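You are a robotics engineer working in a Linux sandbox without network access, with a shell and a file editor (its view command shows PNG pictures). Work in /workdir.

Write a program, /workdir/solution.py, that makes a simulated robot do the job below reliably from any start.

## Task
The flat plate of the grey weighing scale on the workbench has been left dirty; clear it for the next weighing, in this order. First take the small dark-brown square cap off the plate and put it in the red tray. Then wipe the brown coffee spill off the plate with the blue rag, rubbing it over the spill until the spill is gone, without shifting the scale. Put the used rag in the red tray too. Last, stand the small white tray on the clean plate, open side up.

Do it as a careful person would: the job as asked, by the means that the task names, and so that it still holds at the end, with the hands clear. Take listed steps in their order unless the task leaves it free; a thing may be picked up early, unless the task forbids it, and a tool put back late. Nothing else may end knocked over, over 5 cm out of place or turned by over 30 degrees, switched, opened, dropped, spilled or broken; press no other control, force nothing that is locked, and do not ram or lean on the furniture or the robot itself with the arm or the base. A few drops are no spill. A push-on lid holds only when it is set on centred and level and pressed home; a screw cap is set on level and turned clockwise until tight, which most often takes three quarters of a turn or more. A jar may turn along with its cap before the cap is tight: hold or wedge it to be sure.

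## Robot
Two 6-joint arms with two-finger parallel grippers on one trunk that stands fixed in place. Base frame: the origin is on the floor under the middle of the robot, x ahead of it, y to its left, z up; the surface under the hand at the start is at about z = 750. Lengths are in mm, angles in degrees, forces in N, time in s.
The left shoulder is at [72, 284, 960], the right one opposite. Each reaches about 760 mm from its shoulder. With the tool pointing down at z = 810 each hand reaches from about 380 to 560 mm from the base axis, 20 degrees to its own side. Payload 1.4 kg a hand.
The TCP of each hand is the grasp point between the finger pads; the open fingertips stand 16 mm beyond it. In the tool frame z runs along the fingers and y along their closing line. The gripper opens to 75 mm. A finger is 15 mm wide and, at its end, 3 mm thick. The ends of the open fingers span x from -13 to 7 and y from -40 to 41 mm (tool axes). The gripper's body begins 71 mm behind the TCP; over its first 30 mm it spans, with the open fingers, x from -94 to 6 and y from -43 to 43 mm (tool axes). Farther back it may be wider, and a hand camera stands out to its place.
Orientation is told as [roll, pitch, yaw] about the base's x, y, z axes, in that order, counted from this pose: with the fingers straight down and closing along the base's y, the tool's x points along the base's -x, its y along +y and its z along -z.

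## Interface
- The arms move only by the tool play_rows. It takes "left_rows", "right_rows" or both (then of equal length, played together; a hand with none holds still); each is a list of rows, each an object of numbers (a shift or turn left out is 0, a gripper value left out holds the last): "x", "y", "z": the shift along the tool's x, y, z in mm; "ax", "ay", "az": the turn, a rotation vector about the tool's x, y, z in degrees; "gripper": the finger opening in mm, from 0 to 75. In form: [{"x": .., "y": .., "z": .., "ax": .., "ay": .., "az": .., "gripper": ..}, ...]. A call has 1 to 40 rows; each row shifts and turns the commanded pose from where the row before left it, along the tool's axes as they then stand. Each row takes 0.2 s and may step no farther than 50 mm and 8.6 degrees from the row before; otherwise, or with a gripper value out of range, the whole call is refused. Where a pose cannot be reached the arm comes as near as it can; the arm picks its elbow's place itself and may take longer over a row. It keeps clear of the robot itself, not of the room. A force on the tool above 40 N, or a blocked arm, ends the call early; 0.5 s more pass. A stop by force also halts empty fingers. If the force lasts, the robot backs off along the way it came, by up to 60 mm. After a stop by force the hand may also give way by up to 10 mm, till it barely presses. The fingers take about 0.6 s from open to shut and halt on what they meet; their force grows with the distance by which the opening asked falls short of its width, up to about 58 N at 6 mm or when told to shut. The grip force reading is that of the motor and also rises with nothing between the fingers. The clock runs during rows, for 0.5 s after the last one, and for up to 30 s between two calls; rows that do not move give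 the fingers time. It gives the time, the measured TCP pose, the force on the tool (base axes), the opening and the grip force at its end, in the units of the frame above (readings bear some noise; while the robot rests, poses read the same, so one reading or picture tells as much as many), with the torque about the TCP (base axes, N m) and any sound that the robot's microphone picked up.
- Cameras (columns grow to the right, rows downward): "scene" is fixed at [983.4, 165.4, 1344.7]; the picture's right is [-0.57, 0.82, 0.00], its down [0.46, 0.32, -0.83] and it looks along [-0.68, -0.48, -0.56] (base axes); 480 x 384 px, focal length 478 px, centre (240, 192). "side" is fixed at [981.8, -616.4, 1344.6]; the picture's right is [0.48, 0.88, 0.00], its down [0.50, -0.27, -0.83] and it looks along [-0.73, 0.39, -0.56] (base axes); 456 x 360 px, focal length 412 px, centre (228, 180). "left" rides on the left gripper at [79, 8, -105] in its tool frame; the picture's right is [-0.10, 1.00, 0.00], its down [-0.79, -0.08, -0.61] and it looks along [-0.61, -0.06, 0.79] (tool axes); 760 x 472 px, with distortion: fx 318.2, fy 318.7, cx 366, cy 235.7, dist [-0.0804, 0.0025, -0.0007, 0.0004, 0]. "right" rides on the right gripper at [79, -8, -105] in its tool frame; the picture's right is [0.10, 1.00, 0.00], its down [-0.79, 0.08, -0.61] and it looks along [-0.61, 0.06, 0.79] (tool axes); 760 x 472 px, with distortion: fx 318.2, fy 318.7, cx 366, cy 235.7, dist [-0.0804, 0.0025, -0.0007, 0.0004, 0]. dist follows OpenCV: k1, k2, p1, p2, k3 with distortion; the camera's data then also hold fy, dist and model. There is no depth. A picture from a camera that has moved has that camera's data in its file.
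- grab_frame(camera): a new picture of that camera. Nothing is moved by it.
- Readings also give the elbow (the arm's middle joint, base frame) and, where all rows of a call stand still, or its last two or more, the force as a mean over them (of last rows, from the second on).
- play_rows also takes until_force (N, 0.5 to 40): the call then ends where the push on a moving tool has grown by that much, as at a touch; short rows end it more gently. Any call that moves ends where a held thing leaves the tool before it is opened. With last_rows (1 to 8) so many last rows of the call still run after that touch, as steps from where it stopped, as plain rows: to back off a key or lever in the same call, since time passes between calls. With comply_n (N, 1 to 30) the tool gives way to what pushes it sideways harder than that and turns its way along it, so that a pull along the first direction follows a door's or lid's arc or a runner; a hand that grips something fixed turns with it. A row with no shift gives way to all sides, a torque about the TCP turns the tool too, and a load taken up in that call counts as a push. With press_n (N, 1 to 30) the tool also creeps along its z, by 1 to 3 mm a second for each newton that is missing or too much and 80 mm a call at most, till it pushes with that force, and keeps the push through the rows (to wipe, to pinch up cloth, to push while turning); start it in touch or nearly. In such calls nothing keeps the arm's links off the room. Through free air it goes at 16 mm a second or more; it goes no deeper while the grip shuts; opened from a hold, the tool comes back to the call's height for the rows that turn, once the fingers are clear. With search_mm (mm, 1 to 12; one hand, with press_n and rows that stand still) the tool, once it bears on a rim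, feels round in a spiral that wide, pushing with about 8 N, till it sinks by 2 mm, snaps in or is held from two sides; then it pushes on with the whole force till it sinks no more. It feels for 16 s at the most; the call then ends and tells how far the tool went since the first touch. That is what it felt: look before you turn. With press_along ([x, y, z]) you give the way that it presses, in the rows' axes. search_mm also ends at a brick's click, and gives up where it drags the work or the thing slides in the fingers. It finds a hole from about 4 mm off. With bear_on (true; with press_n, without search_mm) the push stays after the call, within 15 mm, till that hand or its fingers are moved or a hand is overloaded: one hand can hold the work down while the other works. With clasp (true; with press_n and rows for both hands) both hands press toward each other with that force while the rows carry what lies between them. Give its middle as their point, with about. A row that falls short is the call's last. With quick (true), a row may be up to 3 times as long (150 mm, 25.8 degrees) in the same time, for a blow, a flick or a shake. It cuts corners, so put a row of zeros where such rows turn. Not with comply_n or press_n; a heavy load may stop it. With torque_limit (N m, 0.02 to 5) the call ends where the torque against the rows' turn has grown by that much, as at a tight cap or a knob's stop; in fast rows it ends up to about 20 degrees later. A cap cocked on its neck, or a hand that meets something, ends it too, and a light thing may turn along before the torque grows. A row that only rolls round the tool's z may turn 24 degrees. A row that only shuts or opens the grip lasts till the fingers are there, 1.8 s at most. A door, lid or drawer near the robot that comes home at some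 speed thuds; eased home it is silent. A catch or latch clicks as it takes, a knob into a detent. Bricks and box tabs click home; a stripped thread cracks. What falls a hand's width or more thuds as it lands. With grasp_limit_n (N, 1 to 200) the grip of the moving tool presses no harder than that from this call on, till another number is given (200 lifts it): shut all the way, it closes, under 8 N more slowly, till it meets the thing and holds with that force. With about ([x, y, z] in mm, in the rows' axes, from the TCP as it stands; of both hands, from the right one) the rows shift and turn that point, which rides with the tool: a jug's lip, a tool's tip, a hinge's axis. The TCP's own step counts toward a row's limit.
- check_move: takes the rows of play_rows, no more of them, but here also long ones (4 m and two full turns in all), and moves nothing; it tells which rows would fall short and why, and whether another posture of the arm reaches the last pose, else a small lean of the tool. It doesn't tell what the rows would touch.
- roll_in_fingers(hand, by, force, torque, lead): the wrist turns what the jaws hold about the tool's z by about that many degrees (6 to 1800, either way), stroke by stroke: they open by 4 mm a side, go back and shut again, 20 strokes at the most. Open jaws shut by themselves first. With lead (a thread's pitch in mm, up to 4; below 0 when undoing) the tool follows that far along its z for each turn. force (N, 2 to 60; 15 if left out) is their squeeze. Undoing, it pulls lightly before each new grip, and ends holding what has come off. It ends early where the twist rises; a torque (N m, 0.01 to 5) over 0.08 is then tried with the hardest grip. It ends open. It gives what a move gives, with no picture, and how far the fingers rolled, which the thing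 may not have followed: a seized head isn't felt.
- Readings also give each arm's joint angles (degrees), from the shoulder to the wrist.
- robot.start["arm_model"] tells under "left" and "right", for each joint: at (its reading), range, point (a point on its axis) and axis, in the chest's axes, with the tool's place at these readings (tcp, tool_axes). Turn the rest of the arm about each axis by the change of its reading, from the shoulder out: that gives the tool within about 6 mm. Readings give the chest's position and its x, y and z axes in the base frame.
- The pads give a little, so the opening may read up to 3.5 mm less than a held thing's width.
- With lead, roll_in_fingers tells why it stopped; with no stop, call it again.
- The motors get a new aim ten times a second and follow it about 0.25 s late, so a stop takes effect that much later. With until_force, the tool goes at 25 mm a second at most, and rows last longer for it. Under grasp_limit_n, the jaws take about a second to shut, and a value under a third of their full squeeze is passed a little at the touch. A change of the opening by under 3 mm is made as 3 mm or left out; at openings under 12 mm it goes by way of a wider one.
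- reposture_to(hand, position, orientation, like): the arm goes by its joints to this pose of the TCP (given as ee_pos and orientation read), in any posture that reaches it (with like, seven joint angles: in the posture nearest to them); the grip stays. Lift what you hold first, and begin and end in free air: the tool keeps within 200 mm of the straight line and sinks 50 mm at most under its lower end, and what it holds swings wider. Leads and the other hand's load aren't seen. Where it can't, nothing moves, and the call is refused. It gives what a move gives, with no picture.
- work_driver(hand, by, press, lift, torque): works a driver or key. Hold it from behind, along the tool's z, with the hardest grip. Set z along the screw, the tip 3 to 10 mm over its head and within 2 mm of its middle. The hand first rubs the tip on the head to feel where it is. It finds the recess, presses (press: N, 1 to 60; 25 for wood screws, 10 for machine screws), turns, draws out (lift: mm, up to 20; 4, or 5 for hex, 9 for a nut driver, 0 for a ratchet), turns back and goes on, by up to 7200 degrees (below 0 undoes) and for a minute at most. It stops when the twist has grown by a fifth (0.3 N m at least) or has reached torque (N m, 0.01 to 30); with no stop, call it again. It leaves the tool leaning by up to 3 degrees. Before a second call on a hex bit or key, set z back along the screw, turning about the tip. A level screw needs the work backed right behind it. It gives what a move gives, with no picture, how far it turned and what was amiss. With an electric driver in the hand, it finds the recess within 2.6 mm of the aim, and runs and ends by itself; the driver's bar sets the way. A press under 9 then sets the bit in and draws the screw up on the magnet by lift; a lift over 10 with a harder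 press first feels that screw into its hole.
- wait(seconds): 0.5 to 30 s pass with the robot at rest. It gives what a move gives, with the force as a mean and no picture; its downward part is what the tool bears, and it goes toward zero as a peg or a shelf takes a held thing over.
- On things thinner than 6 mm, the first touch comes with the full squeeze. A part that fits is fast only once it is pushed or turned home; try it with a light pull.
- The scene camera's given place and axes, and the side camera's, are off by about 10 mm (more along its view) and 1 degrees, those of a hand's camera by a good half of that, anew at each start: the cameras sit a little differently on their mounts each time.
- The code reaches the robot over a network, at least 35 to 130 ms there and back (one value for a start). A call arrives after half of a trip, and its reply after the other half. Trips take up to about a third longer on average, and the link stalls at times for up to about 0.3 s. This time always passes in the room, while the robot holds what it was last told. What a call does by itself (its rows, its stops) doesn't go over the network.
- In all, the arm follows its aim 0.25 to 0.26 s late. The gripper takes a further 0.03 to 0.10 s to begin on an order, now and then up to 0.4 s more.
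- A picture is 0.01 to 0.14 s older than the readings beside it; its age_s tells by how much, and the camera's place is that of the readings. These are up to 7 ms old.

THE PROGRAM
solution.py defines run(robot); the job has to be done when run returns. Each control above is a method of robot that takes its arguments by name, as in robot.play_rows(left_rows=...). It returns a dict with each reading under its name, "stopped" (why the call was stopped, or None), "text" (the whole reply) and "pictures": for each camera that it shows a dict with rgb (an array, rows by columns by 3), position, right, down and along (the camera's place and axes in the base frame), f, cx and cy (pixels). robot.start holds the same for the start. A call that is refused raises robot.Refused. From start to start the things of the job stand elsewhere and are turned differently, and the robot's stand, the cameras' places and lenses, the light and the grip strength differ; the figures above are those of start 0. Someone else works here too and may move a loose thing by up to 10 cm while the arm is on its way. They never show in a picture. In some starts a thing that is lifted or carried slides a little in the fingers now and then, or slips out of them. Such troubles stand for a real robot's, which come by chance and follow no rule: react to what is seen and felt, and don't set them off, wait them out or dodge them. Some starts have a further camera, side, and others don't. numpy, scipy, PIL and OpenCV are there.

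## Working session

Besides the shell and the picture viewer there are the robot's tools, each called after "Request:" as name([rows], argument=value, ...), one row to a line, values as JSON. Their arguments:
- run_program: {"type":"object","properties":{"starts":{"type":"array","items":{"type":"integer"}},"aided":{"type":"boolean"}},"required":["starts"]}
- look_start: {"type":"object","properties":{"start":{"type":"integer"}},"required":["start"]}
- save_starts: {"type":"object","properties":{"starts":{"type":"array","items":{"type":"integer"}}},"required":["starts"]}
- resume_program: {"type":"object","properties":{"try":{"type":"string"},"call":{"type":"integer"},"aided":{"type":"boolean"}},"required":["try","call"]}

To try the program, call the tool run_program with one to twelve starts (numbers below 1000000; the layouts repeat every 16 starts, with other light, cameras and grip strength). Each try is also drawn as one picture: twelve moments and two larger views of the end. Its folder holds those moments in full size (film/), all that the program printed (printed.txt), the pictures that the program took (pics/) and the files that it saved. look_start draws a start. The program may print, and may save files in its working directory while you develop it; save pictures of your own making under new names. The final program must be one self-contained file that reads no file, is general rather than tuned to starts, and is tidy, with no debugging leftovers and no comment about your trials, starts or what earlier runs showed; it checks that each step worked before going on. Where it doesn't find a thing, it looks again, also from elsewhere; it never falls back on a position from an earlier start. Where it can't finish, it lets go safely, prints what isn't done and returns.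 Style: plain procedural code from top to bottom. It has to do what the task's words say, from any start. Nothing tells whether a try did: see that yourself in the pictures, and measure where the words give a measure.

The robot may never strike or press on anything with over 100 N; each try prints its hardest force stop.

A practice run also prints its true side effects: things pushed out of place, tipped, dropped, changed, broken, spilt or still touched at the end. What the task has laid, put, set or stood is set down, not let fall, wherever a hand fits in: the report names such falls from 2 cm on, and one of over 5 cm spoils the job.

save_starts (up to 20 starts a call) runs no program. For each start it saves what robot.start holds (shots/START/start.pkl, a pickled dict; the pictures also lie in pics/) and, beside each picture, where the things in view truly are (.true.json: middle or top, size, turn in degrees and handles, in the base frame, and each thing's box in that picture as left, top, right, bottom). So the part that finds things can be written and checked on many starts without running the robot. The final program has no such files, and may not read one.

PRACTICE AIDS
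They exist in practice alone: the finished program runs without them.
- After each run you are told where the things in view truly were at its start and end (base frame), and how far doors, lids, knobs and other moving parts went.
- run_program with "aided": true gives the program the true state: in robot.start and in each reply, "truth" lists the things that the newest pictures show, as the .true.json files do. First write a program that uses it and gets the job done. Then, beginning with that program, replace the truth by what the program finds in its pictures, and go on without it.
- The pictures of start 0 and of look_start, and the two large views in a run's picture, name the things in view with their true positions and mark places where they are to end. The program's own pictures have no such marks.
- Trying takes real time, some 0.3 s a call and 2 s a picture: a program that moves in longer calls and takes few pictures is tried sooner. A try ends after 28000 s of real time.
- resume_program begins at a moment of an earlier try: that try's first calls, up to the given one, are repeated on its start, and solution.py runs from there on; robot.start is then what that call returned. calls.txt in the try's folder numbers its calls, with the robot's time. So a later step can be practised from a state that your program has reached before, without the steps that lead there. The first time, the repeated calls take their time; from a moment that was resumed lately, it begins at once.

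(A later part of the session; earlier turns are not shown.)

View /workdir/dev/m_left.png

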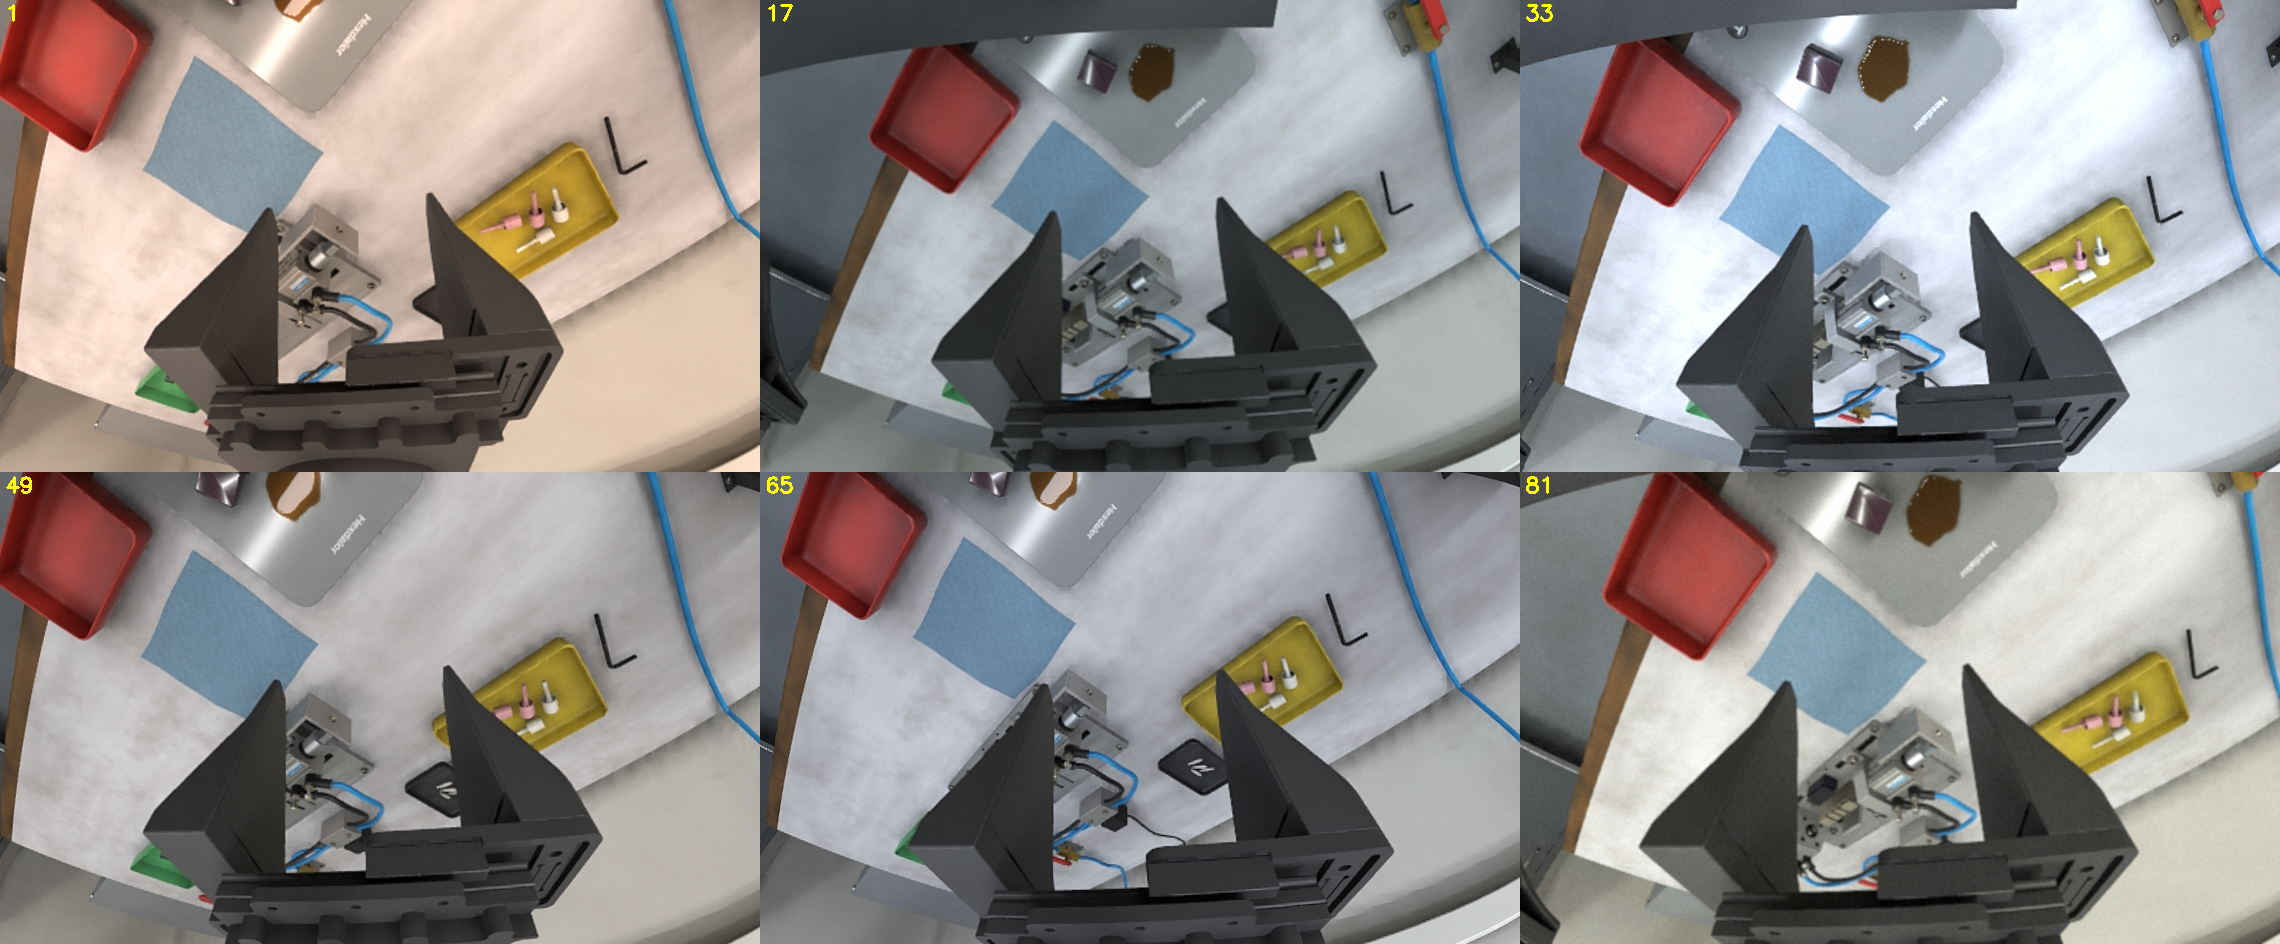

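View /workdir/dev/m_side.png

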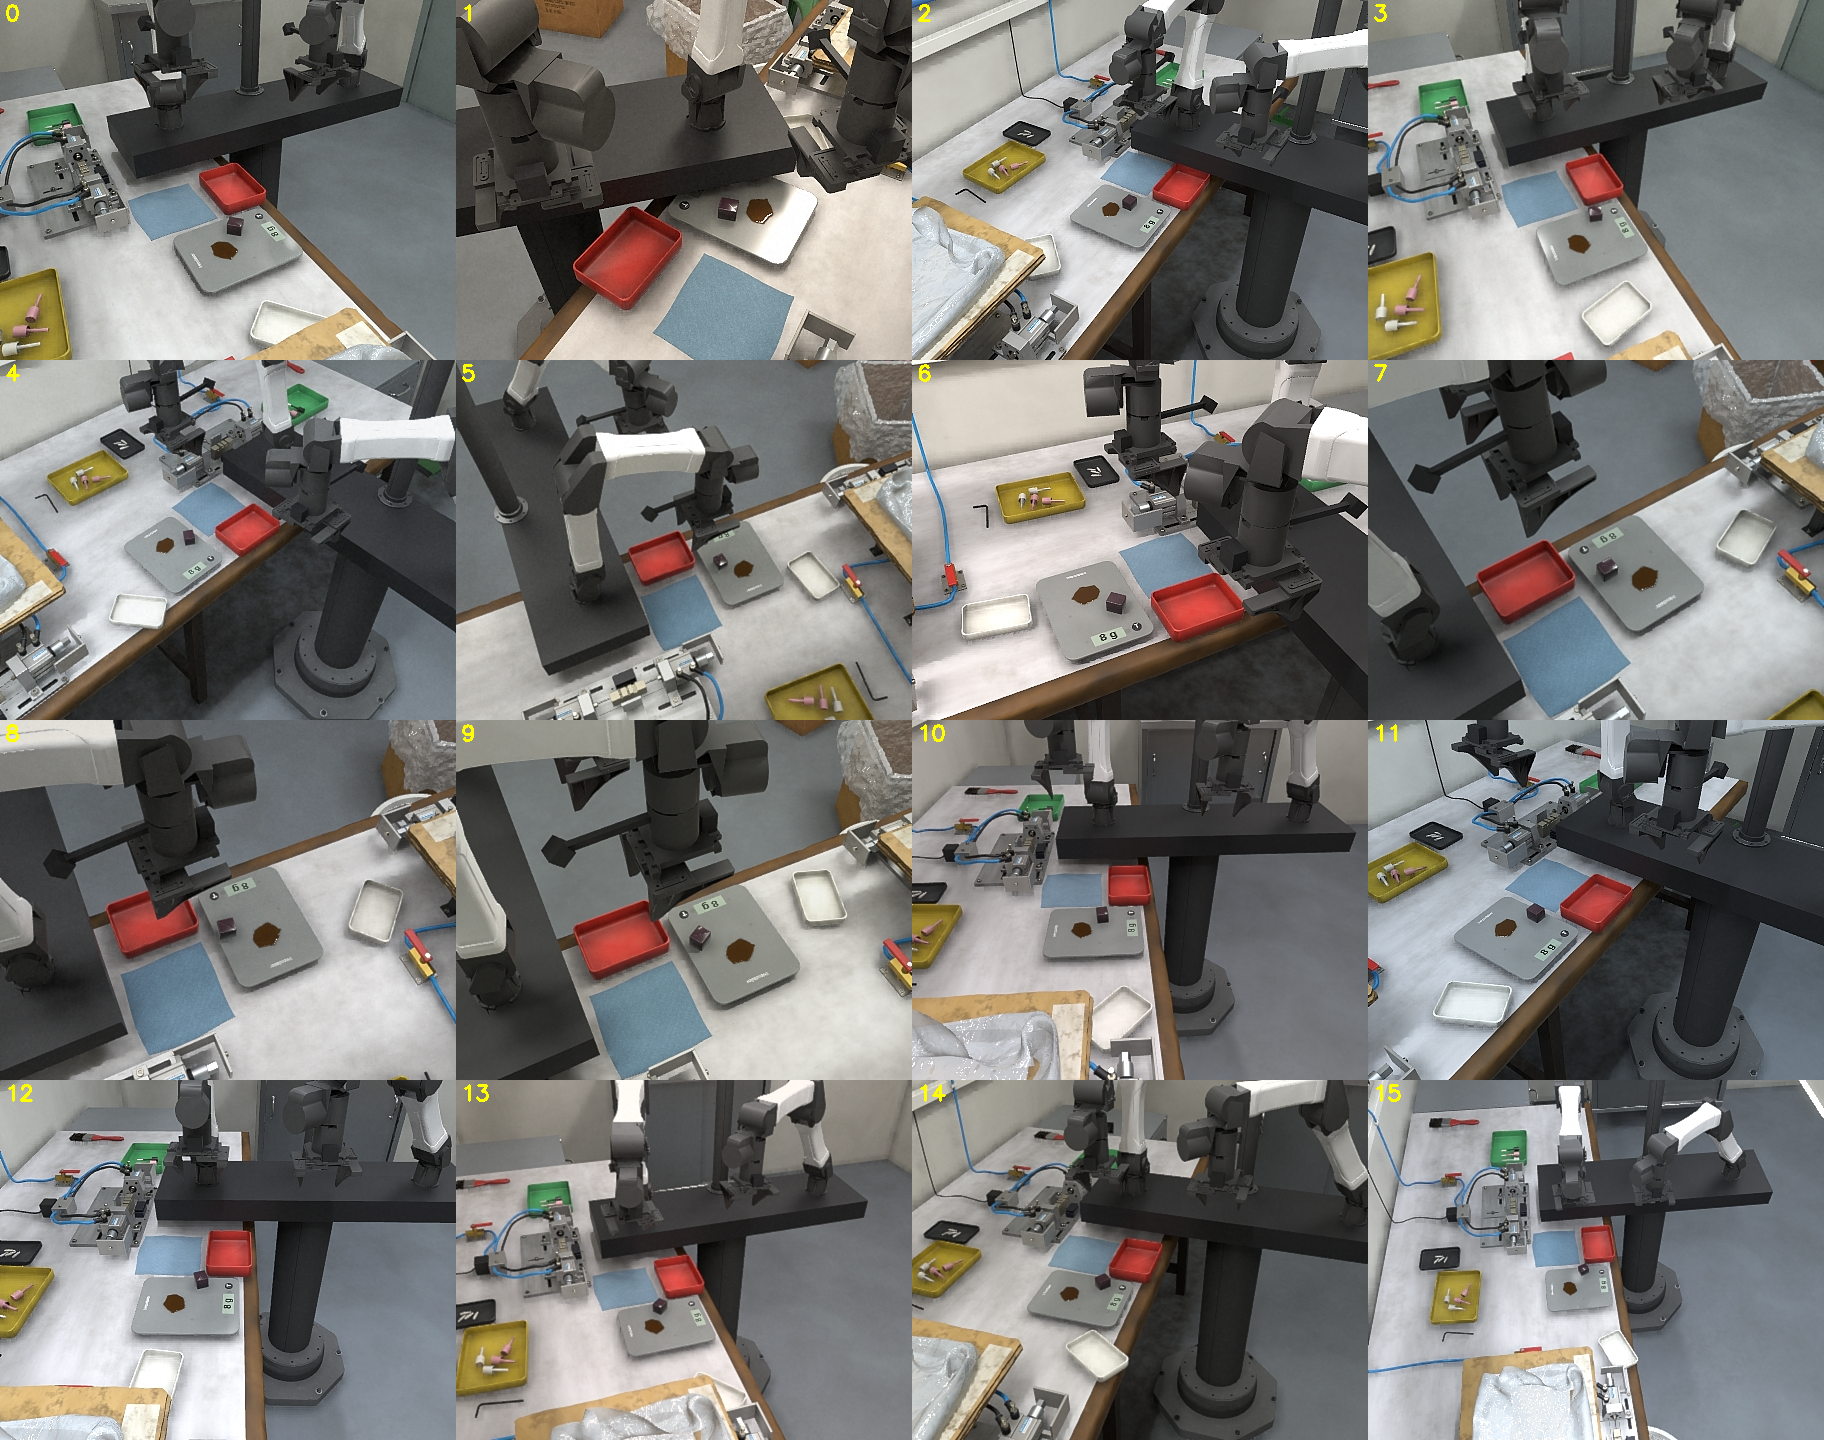

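```bash
cd /workdir; cat > solution.py <<'E'
import numpy as np, pickle, time, os
def run(robot):
    print(os.getcwd(), [a for a in dir(robot) if not a.startswith('_')])
    print(robot.start.keys())
    print(robot.start.get('truth'))
    def show(tag, r):
        print('##', tag, list(r.keys()), list(r.get('pictures',{})), r['stopped'])
        print(r['text'])
    r = robot.play_rows(right_rows=[{'x':0}]); show('zero', r)
    for i in range(3):
        r = robot.play_rows(right_rows=[{'x':0}]); print(r['right_ee_pos'], r['right_orientation'], r['time_s'])
    r = robot.play_rows(right_rows=[{'x':-25}]*4); print(r['right_ee_pos'], r['right_orientation'], r['time_s'])
    for i in range(3):
        r = robot.play_rows(right_rows=[{'x':0}]); print(r['right_ee_pos'], r['right_orientation'], r['time_s'])
    for i in range(4):
        r = robot.play_rows(right_rows=[{'x':-2}]); print(r['right_ee_pos'], r['right_orientation'], r['time_s'])
    r = robot.check_move(right_rows=[{'x':-400,'z':200}]); show('check', r)
    r = robot.check_move(right_rows=[{'x':-50,'z':20}]); show('check', r)
    r = robot.check_move(right_rows=[{'x':200},{'z':200}]); show('check', r)
    r = robot.grab_frame(camera='right'); show('grab', r)
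    r = robot.wait(seconds=0.5); show('wait', r)
    r = robot.reposture_to(hand='right', position=[400,-320,900], orientation=[0,0,30]); show('repo', r)
    r = robot.grab_frame(camera='right')
    r = robot.play_rows(right_rows=[{'z':5,'gripper':0}]); show('close', r)
    r = robot.play_rows(right_rows=[{'gripper':0}]); show('close', r)
    r = robot.grab_frame(camera='right')
    r = robot.grab_frame(camera='scene')
E
```

```text
(no output)
```

Request:
run_program(starts=[0], aided=true)

```text
start 0: the program ran to its end; ended at 14 s after 23 calls; force stops 0; side effects: none; picture: runs/004_start0/film.png
truly, at the start (base frame, mm): square bottle cap middle [412.0, -303.0, 781.0], turned 47.0 degrees; reject tray middle [270.0, -235.0, 767.0], turned -180.0 degrees; cleaning rag middle [258.0, -388.0, 751.0], its own corners [[337.0, -306.0, 751.0], [180.0, -309.0, 751.0], [181.0, -466.0, 753.0], [338.0, -463.0, 751.0]], 100% lying open; weighing tray middle [663.0, -336.0, 760.0], turned -138.0 degrees; kitchen scale pan top [450.0, -338.0, 768.0], turned -180.0 degrees; staking pin middle [139.0, -535.0, 796.0], slid to -0.0 (shut 0.0, open 6.0); kitchen scale tare button middle [395.0, -234.0, 769.0], slid to -0.0 (shut 0.0, open 2.0); kitchen scale middle [450.0, -320.0, 759.0], turned -180.0 degrees; right press trigger middle [73.0, -498.0, 785.0], slid to -0.0 (shut 0.0, open 3.0)
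truly, at the end (base frame, mm): square bottle cap middle [412.0, -303.0, 781.0], turned 47.0 degrees; reject tray middle [270.0, -235.0, 767.0], turned -180.0 degrees; cleaning rag middle [258.0, -388.0, 751.0], its own corners [[337.0, -306.0, 751.0], [180.0, -309.0, 751.0], [181.0, -466.0, 753.0], [338.0, -463.0, 751.0]], 100% lying open; weighing tray middle [663.0, -336.0, 760.0], turned -138.0 degrees; kitchen scale pan top [450.0, -338.0, 768.0], turned -180.0 degrees; kitchen scale middle [450.0, -320.0, 759.0], turned -180.0 degrees; kitchen scale tare button middle [395.0, -234.0, 769.0], slid to -0.0 (shut 0.0, open 2.0); middle press air lever middle [682.0, -486.0, 794.0], turned to 0.0 degrees (shut 90.0, open 0.0); right press trigger middle [73.0, -498.0, 785.0], slid to -0.0 (shut 0.0, open 3.0); wand stem middle [414.0, -697.0, 763.0], turned -115.0 degrees; wand stem middle [462.0, -710.0, 763.0], turned 157.0 degrees; parts tray middle [440.0, -730.0, 762.0], turned 177.0 degrees; wand stem middle [487.0, -726.0, 763.0], turned 164.0 degrees
truly, parts that move: staking pin slides from 0 (shut) to 6 (open) mm: -0 at the start, -0 to -0 on the way, -0 at the end; kitchen scale tare button slides from 0 (shut) to 2 (open) mm: -0 at the start, -0 to -0 on the way, -0 at the end; right press trigger slides from 0 (shut) to 3 (open) mm: -0 at the start, -0 to -0 on the way, -0 at the end; middle press air lever turns from 90 (shut) to 0 (open) degrees: 0 at the start, 0 to 0 on the way, 0 at the end
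eft_orientation', 'left_contact_force', 'left_wrist_torque', 'left_finger_gap', 'left_grip_force', 'left_joint angles', 'left_elbow', 'right_ee_pos', 'right_orientation', 'right_contact_force', 'right_wrist_torque', 'right_finger_gap', 'right_grip_force', 'right_joint angles', 'right_elbow', "right joints allow a turn about the tool's z of", 'chest position', 'chest axes', 'truth', 'pictures'] [] None
time_s: 13.3
left_ee_pos: [271.0, -38.6, 978.4]
left_orientation: [-0.2, -0.5, -0.2]
left_contact_force: [0.1, 0.6, 0.5]
left_wrist_torque: [0.04, -0.02, 0.0]
left_finger_gap: 75.1
left_grip_force: 0.1
left_joint angles: [53.1, 35.7, 0.0, 57.9, 86.0, 90.3, 52.9]
left_elbow: [164.0, 160.8, 1174.0]
right_ee_pos: [400.2, -319.0, 897.1]
right_orientation: [-0.1, -0.2, 29.9]
right_contact_force: [-1.2, 0.5, -0.1]
right_wrist_torque: [0.05, -0.01, -0.01]
right_finger_gap: 0.0
right_grip_force: 43.9
right_joint angles: [0.4, 25.3, 0.0, 92.5, 62.0, 90.0, -29.5]
right_elbow: [193.0, -299.1, 1199.1]
right joints allow a turn about the tool's z of: [150.0, -90.0]
chest position: [0.2, 0.1, 960.1]
chest axes: [[1.0, 0.0, 0.0], [0.0, 1.0, 0.0], [0.0, 0.0, 1.0]]
## close ['stopped', 'text', 'time_s', 'left_ee_pos', 'left_orientation', 'left_contact_force', 'left_mean force', 'left_wrist_torque', 'left_finger_gap', 'left_grip_force', 'left_joint angles', 'left_elbow', 'right_ee_pos', 'right_orientation', 'right_contact_force', 'right_mean force', 'right_wrist_torque', 'right_finger_gap', 'right_grip_force', 'right_joint angles', 'right_elbow', "right joints allow a turn about the tool's z of", 'chest position', 'chest axes', 'truth', 'pictures'] [] None
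time_s: 14.1
left_ee_pos: [271.0, -38.6, 978.4]
left_orientation: [-0.2, -0.5, -0.2]
left_contact_force: [-0.3, -0.1, -0.2]
left_mean force: [-0.15, -0.14, 0.14]
left_wrist_torque: [-0.01, 0.02, 0.0]
left_finger_gap: 75.1
left_grip_force: 0.0
left_joint angles: [53.1, 35.7, 0.0, 57.9, 86.0, 90.3, 52.9]
left_elbow: [164.0, 160.8, 1174.0]
right_ee_pos: [400.2, -319.0, 897.1]
right_orientation: [-0.1, -0.2, 29.9]
right_contact_force: [-1.9, 0.6, 0.7]
right_mean force: [-0.91, -0.06, 0.21]
right_wrist_torque: [0.03, 0.03, 0.03]
right_finger_gap: 0.0
right_grip_force: 44.4
right_joint angles: [0.4, 25.3, 0.0, 92.5, 62.0, 90.0, -29.5]
right_elbow: [193.0, -299.1, 1199.1]
right joints allow a turn about the tool's z of: [150.0, -90.0]
chest position: [0.2, 0.1, 960.1]
chest axes: [[1.0, 0.0, 0.0], [0.0, 1.0, 0.0], [0.0, 0.0, 1.0]]
```

```bash
cd /workdir; ls -R runs/004_start0; cat runs/004_start0/calls.txt | cut -c1-200; grep -v -E "^(left_|chest)" runs/004_start0/printed.txt | cut -c1-420 | head -120
```

```text
runs/004_start0:
calls.txt
film
film.png
pics
printed.txt
solution.py

runs/004_start0/film:
00_0s.png
01_0s.png
02_5s.png
03_5s.png
04_5s.png
05_11s.png
06_11s.png
07_14s.png
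08_14s.png
09_14s.png
10_14s.png
11_14s.png

runs/004_start0/pics:
000_left.json
000_left.png
000_right.json
000_right.png
000_scene.json
000_scene.png
000_side.json
000_side.png
017_right.json
017_right.png
021_right.json
021_right.png
024_right.json
024_right.png
025_scene.json
025_scene.png
1 0.8 s play_rows
2 1.5 s play_rows
3 2.3 s play_rows
4 3.1 s play_rows
5 4.4 s play_rows
6 5.2 s play_rows
7 5.9 s play_rows
8 6.7 s play_rows
9 7.5 s play_rows
10 8.2 s play_rows
11 9.0 s play_rows
12 9.7 s play_rows
13 9.8 s check_move
14 9.8 s check_move
15 9.9 s check_move
16 9.9 s grab_frame
17 11.0 s wait
18 11.9 s reposture_to
19 12.0 s grab_frame
20 13.3 s play_rows
21 14.1 s play_rows
22 14.1 s grab_frame
23 14.2 s grab_frame
/workdir/runs/004_start0 ['Refused', 'start']
dict_keys(['stopped', 'text', 'time_s', 'left_ee_pos', 'left_orientation', 'left_contact_force', 'left_wrist_torque', 'left_finger_gap', 'left_grip_force', 'left_joint angles', 'left_elbow', 'right_ee_pos', 'right_orientation', 'right_contact_force', 'right_wrist_torque', 'right_finger_gap', 'right_grip_force', 'right_joint angles', 'right_elbow', 'chest position', 'chest axes', 'truth', 'pictures', 'arm_model'])
[{'name': 'square bottle cap', 'centre': [412.0, -303.0, 781.0], 'size': [31.0, 27.0, 26.0], 'yaw': 47.0, 'tilt': 0, 'foot_top_z': [768.0, 794.0]}, {'name': 'reject tray', 'centre': [270.0, -235.0, 767.0], 'size': [150.0, 110.0, 35.0], 'yaw': -180.0, 'tilt': 0, 'foot_top_z': [750.0, 785.0]}, {'name': 'cleaning rag', 'centre': [258.0, -388.0, 751.0], 'corners': [[181.0, -466.0, 753.0], [338.0, -463.0, 751.0], [337.0, 
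## zero ['stopped', 'text', 'time_s', 'left_ee_pos', 'left_orientation', 'left_contact_force', 'left_mean force', 'left_wrist_torque', 'left_finger_gap', 'left_grip_force', 'left_joint angles', 'left_elbow', 'right_ee_pos', 'right_orientation', 'right_contact_force', 'right_mean force', 'right_wrist_torque', 'right_finger_gap', 'right_grip_force', 'right_joint angles', 'right_elbow', "right joints allow a turn about 
time_s: 0.8
right_ee_pos: [259.6, -362.4, 1026.2]
right_orientation: [0.7, 0.4, 0.4]
right_contact_force: [-0.8, 1.0, -0.3]
right_mean force: [0.24, 0.37, 0.04]
right_wrist_torque: [-0.03, 0.02, 0.03]
right_finger_gap: 75.1
right_grip_force: 0.0
right_joint angles: [-14.6, -3.2, 0.0, 97.2, 86.5, 89.5, -15.0]
right_elbow: [65.1, -301.1, 1223.9]
right joints allow a turn about the tool's z of: [120.0, -80.0]
[259.6, -362.4, 1026.2] [0.7, 0.4, 0.4] 1.5
[259.6, -362.4, 1026.2] [0.7, 0.4, 0.4] 2.3
[259.6, -362.4, 1026.2] [0.7, 0.4, 0.4] 3.1
[348.5, -363.2, 1022.9] [0.6, 0.4, 0.5] 4.4
[348.7, -363.1, 1022.9] [0.6, 0.3, 0.5] 5.2
[348.7, -363.1, 1023.0] [0.6, 0.3, 0.5] 5.9
[348.7, -363.1, 1023.0] [0.6, 0.3, 0.5] 6.7
[351.2, -362.3, 1022.6] [0.4, 0.3, 0.5] 7.5
[351.6, -361.3, 1022.6] [0.5, 0.3, 0.6] 8.2
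[353.4, -361.9, 1022.6] [0.5, 0.2, 0.6] 9.0
[354.9, -361.0, 1022.5] [0.5, 0.2, 0.6] 9.7
## check ['stopped', 'text', 'right hand would fall short', 'truth', 'pictures'] [] None
right hand would fall short: row 1 (row 1: joint 4 at its end (1 is at the shoulder); short by 360.0 mm and 0.0 degrees; no clear posture reaches the last pose from here)
## check ['stopped', 'text', 'every row is in reach', 'truth', 'pictures'] [] None
every row is in reach
## check ['stopped', 'text', 'right hand would fall short', 'truth', 'pictures'] [] None
right hand would fall short: row 1, 2 (row 1: joint 4 at its end (1 is at the shoulder); short by 37.0 mm and 0.0 degrees; no clear posture reaches the last pose from here)
## grab ['stopped', 'text', 'taken', 'truth', 'pictures'] ['right'] None
taken
## wait ['stopped', 'text', 'time_s', 'left_ee_pos', 'left_orientation', 'left_contact_force', 'left_mean force', 'left_wrist_torque', 'left_finger_gap', 'left_grip_force', 'left_joint angles', 'left_elbow', 'right_ee_pos', 'right_orientation', 'right_contact_force', 'right_mean force', 'right_wrist_torque', 'right_finger_gap', 'right_grip_force', 'right_joint angles', 'right_elbow', 'chest position', 'chest axes', '
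time_s: 11.0
right_ee_pos: [355.0, -361.0, 1022.5]
right_orientation: [0.5, 0.2, 0.6]
right_contact_force: [-3.7, 1.0, -2.2]
right_mean force: [-4.06, -0.2, -2.23]
right_wrist_torque: [0.0, 0.0, 0.05]
right_finger_gap: 75.1
right_grip_force: 0.1
right_joint angles: [-10.3, 17.3, 0.0, 75.0, 88.0, 89.6, -10.9]
right_elbow: [157.0, -318.0, 1212.1]
## repo ['stopped', 'text', 'time_s', 'left_ee_pos', 'left_orientation', 'left_contact_force', 'left_wrist_torque', 'left_finger_gap', 'left_grip_force', 'left_joint angles', 'left_elbow', 'right_ee_pos', 'right_orientation', 'right_contact_force', 'right_wrist_torque', 'right_finger_gap', 'right_grip_force', 'right_joint angles', 'right_elbow', 'chest position', 'chest axes', 'truth', 'pictures'] [] None
time_s: 11.9
right_ee_pos: [401.9, -319.1, 902.0]
right_orientation: [-0.2, -0.3, 29.9]
right_contact_force: [3.6, -0.7, 2.0]
right_wrist_torque: [0.07, 0.05, -0.04]
right_finger_gap: 75.1
right_grip_force: 0.1
right_joint angles: [0.4, 25.3, 0.0, 91.3, 63.1, 90.0, -29.5]
right_elbow: [193.0, -299.1, 1199.1]
## close ['stopped', 'text', 'time_s', 'left_ee_pos', 'left_orientation', 'left_contact_force', 'left_wrist_torque', 'left_finger_gap', 'left_grip_force', 'left_joint angles', 'left_elbow', 'right_ee_pos', 'right_orientation', 'right_contact_force', 'right_wrist_torque', 'right_finger_gap', 'right_grip_force', 'right_joint angles', 'right_elbow', "right joints allow a turn about the tool's z of", 'chest position', 'c
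time_s: 13.3
right_ee_pos: [400.2, -319.0, 897.1]
right_orientation: [-0.1, -0.2, 29.9]
right_contact_force: [-1.2, 0.5, -0.1]
right_wrist_torque: [0.05, -0.01, -0.01]
right_finger_gap: 0.0
right_grip_force: 43.9
right_joint angles: [0.4, 25.3, 0.0, 92.5, 62.0, 90.0, -29.5]
right_elbow: [193.0, -299.1, 1199.1]
right joints allow a turn about the tool's z of: [150.0, -90.0]
## close ['stopped', 'text', 'time_s', 'left_ee_pos', 'left_orientation', 'left_contact_force', 'left_mean force', 'left_wrist_torque', 'left_finger_gap', 'left_grip_force', 'left_joint angles', 'left_elbow', 'right_ee_pos', 'right_orientation', 'right_contact_force', 'right_mean force', 'right_wrist_torque', 'right_finger_gap', 'right_grip_force', 'right_joint angles', 'right_elbow', "right joints allow a turn about
time_s: 14.1
right_ee_pos: [400.2, -319.0, 897.1]
right_orientation: [-0.1, -0.2, 29.9]
right_contact_force: [-1.9, 0.6, 0.7]
right_mean force: [-0.91, -0.06, 0.21]
right_wrist_torque: [0.03, 0.03, 0.03]
right_finger_gap: 0.0
right_grip_force: 44.4
right_joint angles: [0.4, 25.3, 0.0, 92.5, 62.0, 90.0, -29.5]
right_elbow: [193.0, -299.1, 1199.1]
right joints allow a turn about the tool's z of: [150.0, -90.0]
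```

```bash
cd /workdir; python3 -c "
import cv2,numpy as np
a=[cv2.imread('runs/004_start0/pics/%s_right.png'%n) for n in ('021','024')]
cv2.imwrite('dev/t.png',np.hstack(a))"; cat runs/004_start0/pics/024_right.json
```

```text
{"position": [335.2, -365.3, 1002.0], "right": [-0.5796, 0.815, -0.0003], "down": [0.6428, 0.4573, 0.6146], "along": [0.501, 0.3561, -0.7888], "f": 318.2, "cx": 366.0, "cy": 235.7, "fy": 318.7, "dist": [-0.0804, 0.0025, -0.0007, 0.0004, 0], "model": "radial", "age_s": 0.047}
```

View /workdir/dev/t.png

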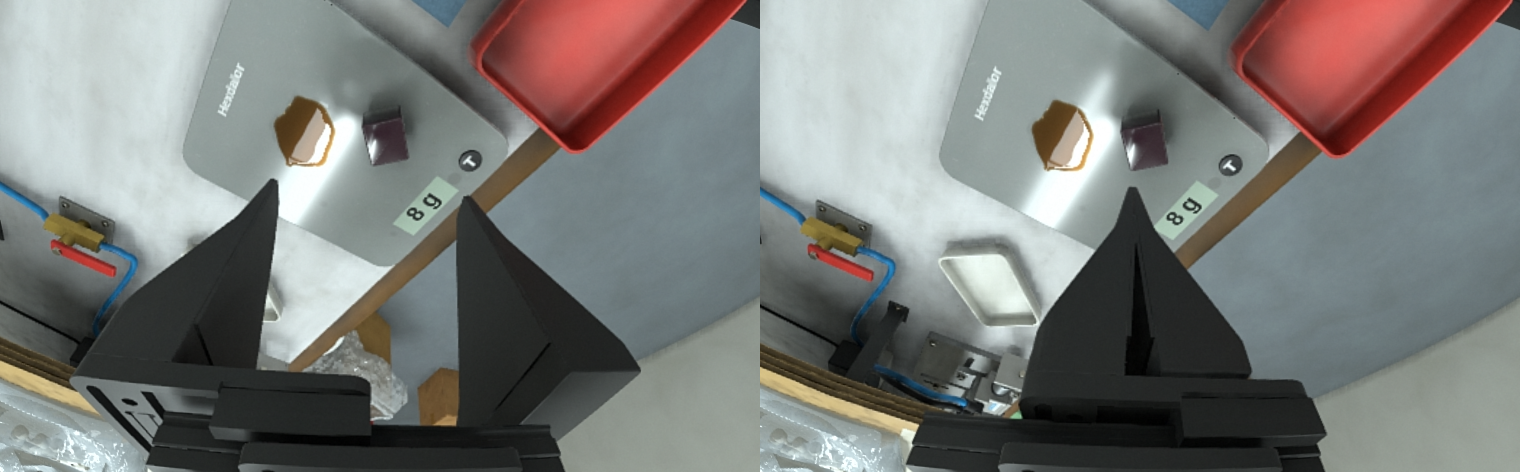

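View /workdir/runs/004_start0/film.png

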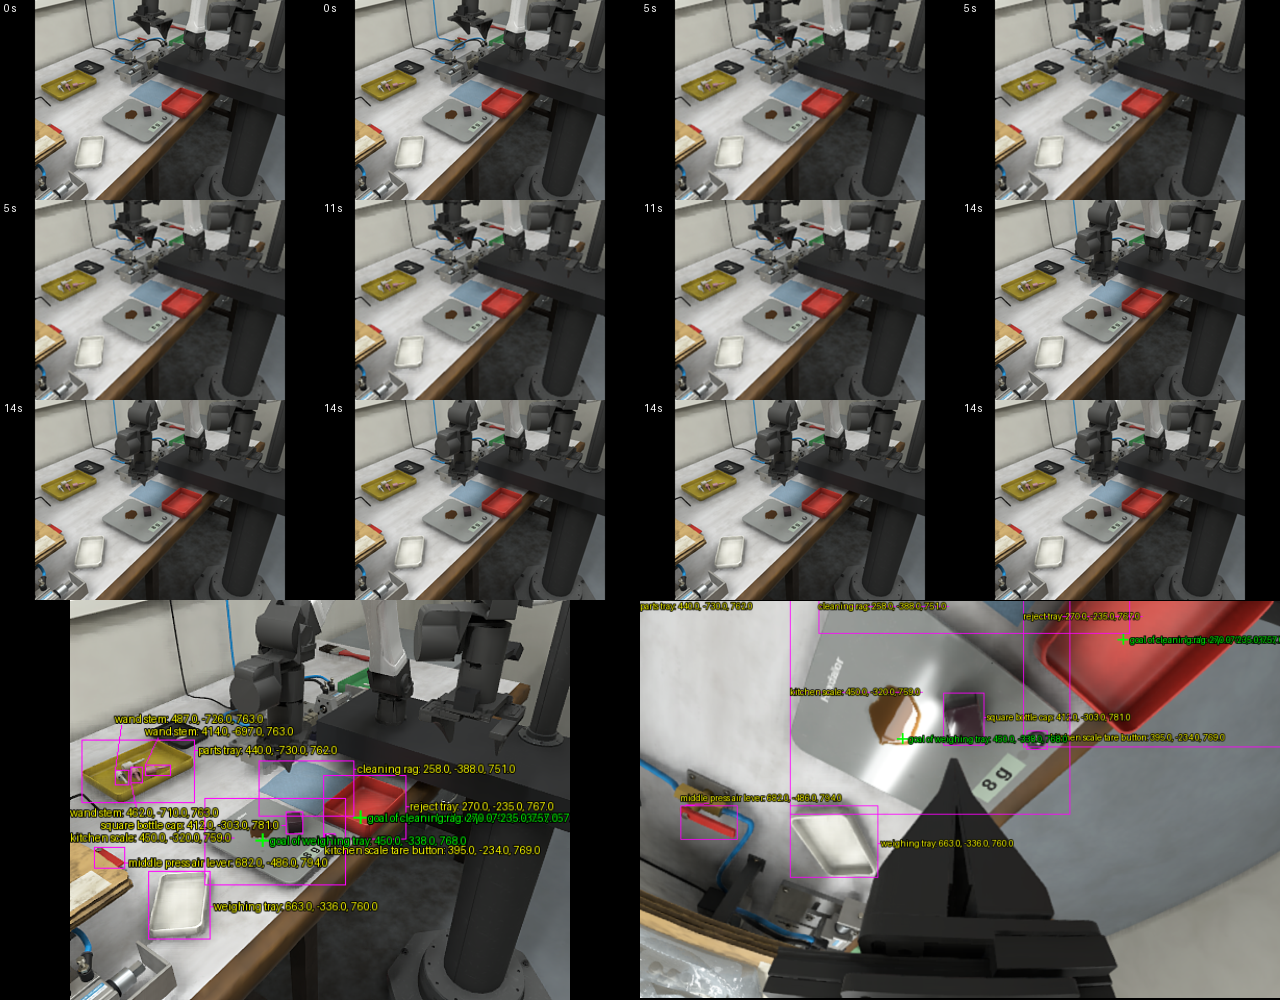

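```bash
cd /workdir; cat > dev/truecam.py <<'E'
import pickle,json,numpy as np,sys
from scipy.spatial.transform import Rotation as Ro
from scipy.optimize import least_squares
def proj(p,P,R=None,c=None):
    R=np.array([p['right'],p['down'],p['along']]).T if R is None else R
    c=np.array(p['position']) if c is None else c
    q=(P-c)@R; x=q[:,0]/q[:,2];y=q[:,1]/q[:,2]
    if 'dist' in p:
        k1,k2,p1,p2,k3=p['dist'];r2=x*x+y*y;f=1+k1*r2+k2*r2*r2+k3*r2**3
        x,y=x*f+2*p1*x*y+p2*(r2+2*x*x),y*f+p1*(r2+2*y*y)+2*p2*x*y
    return np.c_[p['f']*x+p['cx'],p.get('fy',p['f'])*y+p['cy']]
def corners(t):
    a=np.radians(t['yaw']);Rz=Ro.from_euler('z',a).as_matrix()
    s=np.array(t['size'])/2
    return np.array([[i,j,k] for i in(-1,1) for j in(-1,1) for k in(-1,1)])*s@Rz.T+t['centre']
def fit(p,things):
    T=[t for t in things if 'box' in t and t['name'] in('square bottle cap','reject tray','weighing tray','kitchen scale','parts tray','tip tray')]
    R0=np.array([p['right'],p['down'],p['along']]).T;c0=np.array(p['position'])
    def res(v):
        R=Ro.from_rotvec(v[:3],degrees=True).as_matrix()@R0;c=c0+v[3:]
        o=[]
        for t in T:
            u=proj(p,corners(t),R,c);b=np.r_[u.min(0),u.max(0)]
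            ok=(np.array(t['box'])>-30)&(np.array(t['box'])<[790,500,790,500])
            o+=list((b-t['box'])*ok)
        return np.r_[o,v[:3]*.02,v[3:]*.005]
    r=least_squares(res,np.zeros(6),loss='soft_l1')
    return r.x,np.sqrt(np.mean(r.fun[:-6]**2)),len(T)
if __name__=='__main__':
  np.set_printoptions(precision=1,suppress=True,linewidth=200)
  for s in map(int,sys.argv[1:]):
    d=pickle.load(open(f'shots/{s}/start.pkl','rb'));o=f'{s:3d}'
    for c in('left' if s%16==1 else 'right','scene'):
        v,e,n=fit(d['pictures'][c],json.load(open(f'shots/{s}/pics/000_{c}.true.json'))['things'])
        o+=f'  {c} rot {v[:3]} pos {v[3:]} rms {e:.1f} n{n}'
    p=d['pictures']['right']
    print(o, p['f'],p['cx'],p['cy'],p['dist'][0],p['rgb'].shape)
E
python3 dev/truecam.py $(seq 0 31)
```

```text
  0  right rot [ 2.2 -4.6 -1.3] pos [ -3.1 -23.7 -27.2] rms 1.9 n4  scene rot [-4.4 -2.   3.1] pos [-14.9  90.9 -12.5] rms 1.9 n4 318.2 366.0 235.7 -0.0804 (472, 760, 3)
  1  left rot [ 2.6 -4.8  3.2] pos [-27.1  -6.4   0.3] rms 14.9 n5  scene rot [ 4.7 -1.2  1.5] pos [-61.   17.3 135.3] rms 15.1 n6 318.2 366.0 235.7 -0.0804 (472, 760, 3)
  2  right rot [ 5.8 -0.8 -2.2] pos [ -9.4 -31.4   0.8] rms 5.2 n4  scene rot [ 0.1 -0.7  0.4] pos [  4.1 -13.2  54.4] rms 2.0 n4 318.2 366.0 235.7 -0.0804 (472, 760, 3)
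  3  right rot [ 1.8 -3.9 -2.7] pos [-11.6  -4.4 -16.8] rms 2.1 n4  scene rot [-3.5 -1.9  0.4] pos [-1.1 79.3 38.2] rms 1.1 n4 318.2 366.0 235.7 -0.0804 (472, 760, 3)
  4  right rot [ 3.  -0.  -0.2] pos [-5.6 -3.2 -5.3] rms 9.0 n5  scene rot [-2.5 -4.7  0.2] pos [-42.4  44.2  71. ] rms 2.7 n5 318.2 366.0 235.7 -0.0804 (472, 760, 3)
  5  right rot [-1.5  0.8 -1.4] pos [-3.6  8.9  6.8] rms 9.0 n4  scene rot [-4.6  1.8 -0.1] pos [ 54.3  60.6 -31. ] rms 1.6 n4 318.2 366.0 235.7 -0.0804 (472, 760, 3)
  6  right rot [ 4.6 -0.3  2. ] pos [ -1.4 -18.5 -23.3] rms 2.0 n4  scene rot [ 7.8 -5.3 -0. ] pos [ -62.5 -106.3   25.4] rms 1.0 n4 318.2 366.0 235.7 -0.0804 (472, 760, 3)
  7  right rot [ 1.3 -6.4 -2.1] pos [-13.2   3.4 -10.1] rms 1.9 n4  scene rot [-4.4  0.   0.9] pos [  0.   70.6 -47. ] rms 2.2 n4 318.2 366.0 235.7 -0.0804 (472, 760, 3)
  8  right rot [ 2.7 -3.   0. ] pos [-23.  -21.1  -3.6] rms 1.9 n4  scene rot [-6.1  2.1  0.8] pos [ 19.  104.3 -44.9] rms 1.5 n4 318.2 366.0 235.7 -0.0804 (472, 760, 3)
  9  right rot [ 4.6 -1.6 -2.2] pos [-18.6 -20.7   1.7] rms 1.7 n4  scene rot [ 6.  -3.9 -1.2] pos [ -50.4 -107.6   28.3] rms 1.2 n4 318.2 366.0 235.7 -0.0804 (472, 760, 3)
 10  right rot [ 1.8 -4.3  0. ] pos [ -8.2 -20.6 -20.5] rms 2.3 n4  scene rot [-3.9 -2.7  2. ] pos [-30.5 126.5  17.2] rms 1.6 n4 318.2 366.0 235.7 -0.0804 (472, 760, 3)
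 11  right rot [-4.3 -6.8  0.5] pos [-20.5  -4.  -18.1] rms 3.0 n5  scene rot [-0.1 -3.1 -1.9] pos [ 12.2 -20.1  93.1] rms 3.3 n5 318.2 366.0 235.7 -0.0804 (472, 760, 3)
 12  right rot [ 1.5 -4.8 -0.3] pos [-20.  -11.5 -10.3] rms 1.9 n4  scene rot [5.2 0.6 3. ] pos [  12.9 -107.8  -19.4] rms 2.2 n4 318.2 366.0 235.7 -0.0804 (472, 760, 3)
 13  right rot [-0.1  2.4  2.7] pos [-0.2 -0.2  2.2] rms 3.6 n5  scene rot [ 0.6  0.8 -0.4] pos [28.4 18.7 -4.1] rms 2.0 n5 318.2 366.0 235.7 -0.0804 (472, 760, 3)
 14  right rot [ 3.3 -3.3  1.9] pos [  1.3 -12.8 -12.9] rms 2.6 n4  scene rot [ 7.  -2.7 -2.1] pos [  -9.5 -110.8   23.3] rms 1.5 n4 318.2 366.0 235.7 -0.0804 (472, 760, 3)
 15  right rot [1.6 1.8 1.9] pos [  7.4 -15.8  -4.8] rms 2.1 n4  scene rot [ 5.7 -4.2 -1.3] pos [-41.  -92.3  60.6] rms 1.0 n4 318.2 366.0 235.7 -0.0804 (472, 760, 3)
 16  right rot [ 2.5 -5.4 -1.2] pos [-21.1 -25.9 -26.2] rms 2.8 n4  scene rot [ 2.3 -2.8 -0.9] pos [  4.3 -40.7  80.8] rms 4.2 n4 318.2 366.0 235.7 -0.0804 (472, 760, 3)
 17  left rot [  2.7 -10.3   3.7] pos [-62.2 -20.4 -10.3] rms 40.0 n4  scene rot [-1.3  5.2 -2.5] pos [ 71.7  12.6 -44.9] rms 2.7 n4 318.2 366.0 235.7 -0.0804 (472, 760, 3)
 18  right rot [ 2.5 -1.8 -3.5] pos [-16.3  -5.4  -2.8] rms 4.6 n4  scene rot [-5.1  0.4  2.1] pos [ 44.5 140.1  51.2] rms 5.3 n4 318.2 366.0 235.7 -0.0804 (472, 760, 3)
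 19  right rot [ 2.9 -4.1 -1.5] pos [-16.7 -13.4  -0.8] rms 2.0 n4  scene rot [-3.4 -1.7  1.5] pos [-2.9 78.9  8.8] rms 1.9 n4 318.2 366.0 235.7 -0.0804 (472, 760, 3)
 20  right rot [ 2.6  2.4 -1.7] pos [-7.7 -2.3 11.1] rms 2.1 n4  scene rot [-3.3 -3.6  0.8] pos [-20.9  64.9  50.8] rms 1.3 n4 318.2 366.0 235.7 -0.0804 (472, 760, 3)
 21  right rot [-0.5 -0.7 -1.9] pos [ -2.7  -0.8 -13.4] rms 4.0 n4  scene rot [ 2.2 -3.6  0.7] pos [-40.8 -31.5  33.9] rms 1.0 n4 318.2 366.0 235.7 -0.0804 (472, 760, 3)
 22  right rot [ 5.9 -1.2  1.6] pos [-11.  -32.8  -8. ] rms 1.6 n4  scene rot [ 0.6  0.4 -1. ] pos [8.  1.1 6.4] rms 2.1 n4 318.2 366.0 235.7 -0.0804 (472, 760, 3)
 23  right rot [ 1.5 -8.2 -2.1] pos [-23.8 -14.2 -24.8] rms 2.7 n4  scene rot [-5.7 -0.4  0.5] pos [ -2.9 101.5   3. ] rms 1.1 n4 318.2 366.0 235.7 -0.0804 (472, 760, 3)
 24  right rot [ 1.6 -2.4 -0.3] pos [ -8.3 -11.6  -1.4] rms 2.0 n4  scene rot [-4.2 -0.6  2.4] pos [28.2 80.6 50.9] rms 4.3 n4 318.2 366.0 235.7 -0.0804 (472, 760, 3)
 25  right rot [ 4.6 -1.7 -1.9] pos [ -0.7 -15.6  -6.9] rms 1.9 n4  scene rot [-4.2 -1.4  2.6] pos [-20.   79.5 -25.1] rms 2.0 n4 318.2 366.0 235.7 -0.0804 (472, 760, 3)
 26  right rot [ 2.2 -3.9  0.6] pos [ -8.9 -15.4  -3.9] rms 1.8 n4  scene rot [-3.5 -0.9  1.7] pos [11.1 85.6 -3.2] rms 1.7 n4 318.2 366.0 235.7 -0.0804 (472, 760, 3)
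 27  right rot [ 0.2 -7.3  0.1] pos [-18.2 -13.9  -4.9] rms 2.2 n4  scene rot [ 3.4 -0.7 -0.8] pos [ 15.2 -49.1   1. ] rms 3.0 n4 318.2 366.0 235.7 -0.0804 (472, 760, 3)
 28  right rot [-3.4 -4.6 -0.9] pos [-14.2   4.  -16.6] rms 2.6 n5  scene rot [-3.6 -3.9  2.3] pos [-53.2  79.   55.5] rms 3.3 n5 318.2 366.0 235.7 -0.0804 (472, 760, 3)
 29  right rot [1.1 2.  2.6] pos [ 0.7 -6.7 -1.8] rms 5.8 n4  scene rot [-3.2 -0.9  0.8] pos [29.6 79.  18.9] rms 1.5 n4 318.2 366.0 235.7 -0.0804 (472, 760, 3)
 30  right rot [ 1.7 -5.3  2. ] pos [-12.2  -5.2  -8.6] rms 9.6 n5  scene rot [-0.7 -3.2  2.3] pos [-16.8  39.9  39.3] rms 3.4 n5 318.2 366.0 235.7 -0.0804 (472, 760, 3)
 31  right rot [ 0.3 -0.3  2.7] pos [ 1. -3. -3.] rms 3.7 n5  scene rot [ 0.8 -0.6  0.2] pos [-15.    7.9  -4. ] rms 1.4 n5 318.2 366.0 235.7 -0.0804 (472, 760, 3)
```

```bash
cd /workdir; cat > dev/base.py <<'E'
import numpy as np, cv2, pickle, time
from scipy.spatial.transform import Rotation as Ro
from scipy.optimize import least_squares
DOWN = np.diag([-1.0, 1.0, -1.0])
def rpy_to_R(o): return Ro.from_euler('xyz', o, degrees=True).as_matrix() @ DOWN
def R_to_rpy(R): return Ro.from_matrix(R @ DOWN).as_euler('xyz', degrees=True)
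def rv(v): return Ro.from_rotvec(v, degrees=True).as_matrix()
def vr(R): return Ro.from_matrix(R).as_rotvec(degrees=True)
def rotz(a): return rv([0, 0, a])
def fk(m, q, chest):
    R = np.eye(3); t = np.zeros(3)
    for a, p, q0, qq in zip(m['axis'], m['point'], m['at'], q):
        a = np.array(a); p = np.array(p)
        if not a.any(): continue
        r = rv(a / np.linalg.norm(a) * (qq - q0))
        t = t + R @ (p - r @ p); R = R @ r
    return R @ np.array(m['tcp']) + t + chest, R @ np.array(m['tool_axes']).T
E
cat > dev/exp.py <<'E'
def run(robot):
    log = []
    hand = 'right'
    def snap(tag, r):
        g = robot.grab_frame(camera=hand)
        log.append(dict(tag=tag, r={k: v for k, v in r.items() if k not in ('pictures', 'text')}, pic=g['pictures'][hand], truth=g.get('truth')))
        print(tag, r[hand + '_ee_pos'], r[hand + '_orientation'], r[hand + '_joint angles'], r[hand + '_contact_force'], r['stopped'])
    snap('start', robot.start)
    poses = [([380,-320,980],[0,0,0]), ([420,-320,900],[0,0,0]), ([420,-320,850],[0,0,0]), ([450,-320,860],[0,0,60]), ([450,-320,860],[0,0,-60]),
             ([450,-320,860],[0,0,-100]), ([450,-320,860],[0,0,100]), ([470,-320,860],[0,-25,0]), ([400,-320,900],[0,25,0]), ([420,-320,880],[20,0,0]), ([420,-320,880],[-20,0,0]),
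             ([300,-300,900],[0,0,0]), ([300,-380,880],[0,0,20]), ([300,-240,880],[0,0,-20]), ([540,-330,880],[0,-15,0]), ([600,-330,850],[0,-30,0]), ([620,-330,810],[0,-30,0]),
             ([420,-320,900],[0,0,0]), ([412,-303,815],[0,0,47]), ([380,-320,980],[0,0,0])]
    for p, o in poses:
        try:
            r = robot.reposture_to(hand=hand, position=p, orientation=o)
        except robot.Refused as e:
            print('refused', p, o, e); continue
        r = robot.wait(seconds=0.5)
        snap((p, o), r)
    pickle.dump(dict(log=log, model=robot.start['arm_model'], truth=robot.start.get('truth')), open('log.pkl', 'wb'))
E
cat dev/base.py dev/exp.py > solution.py
```

```text
(no output)
```

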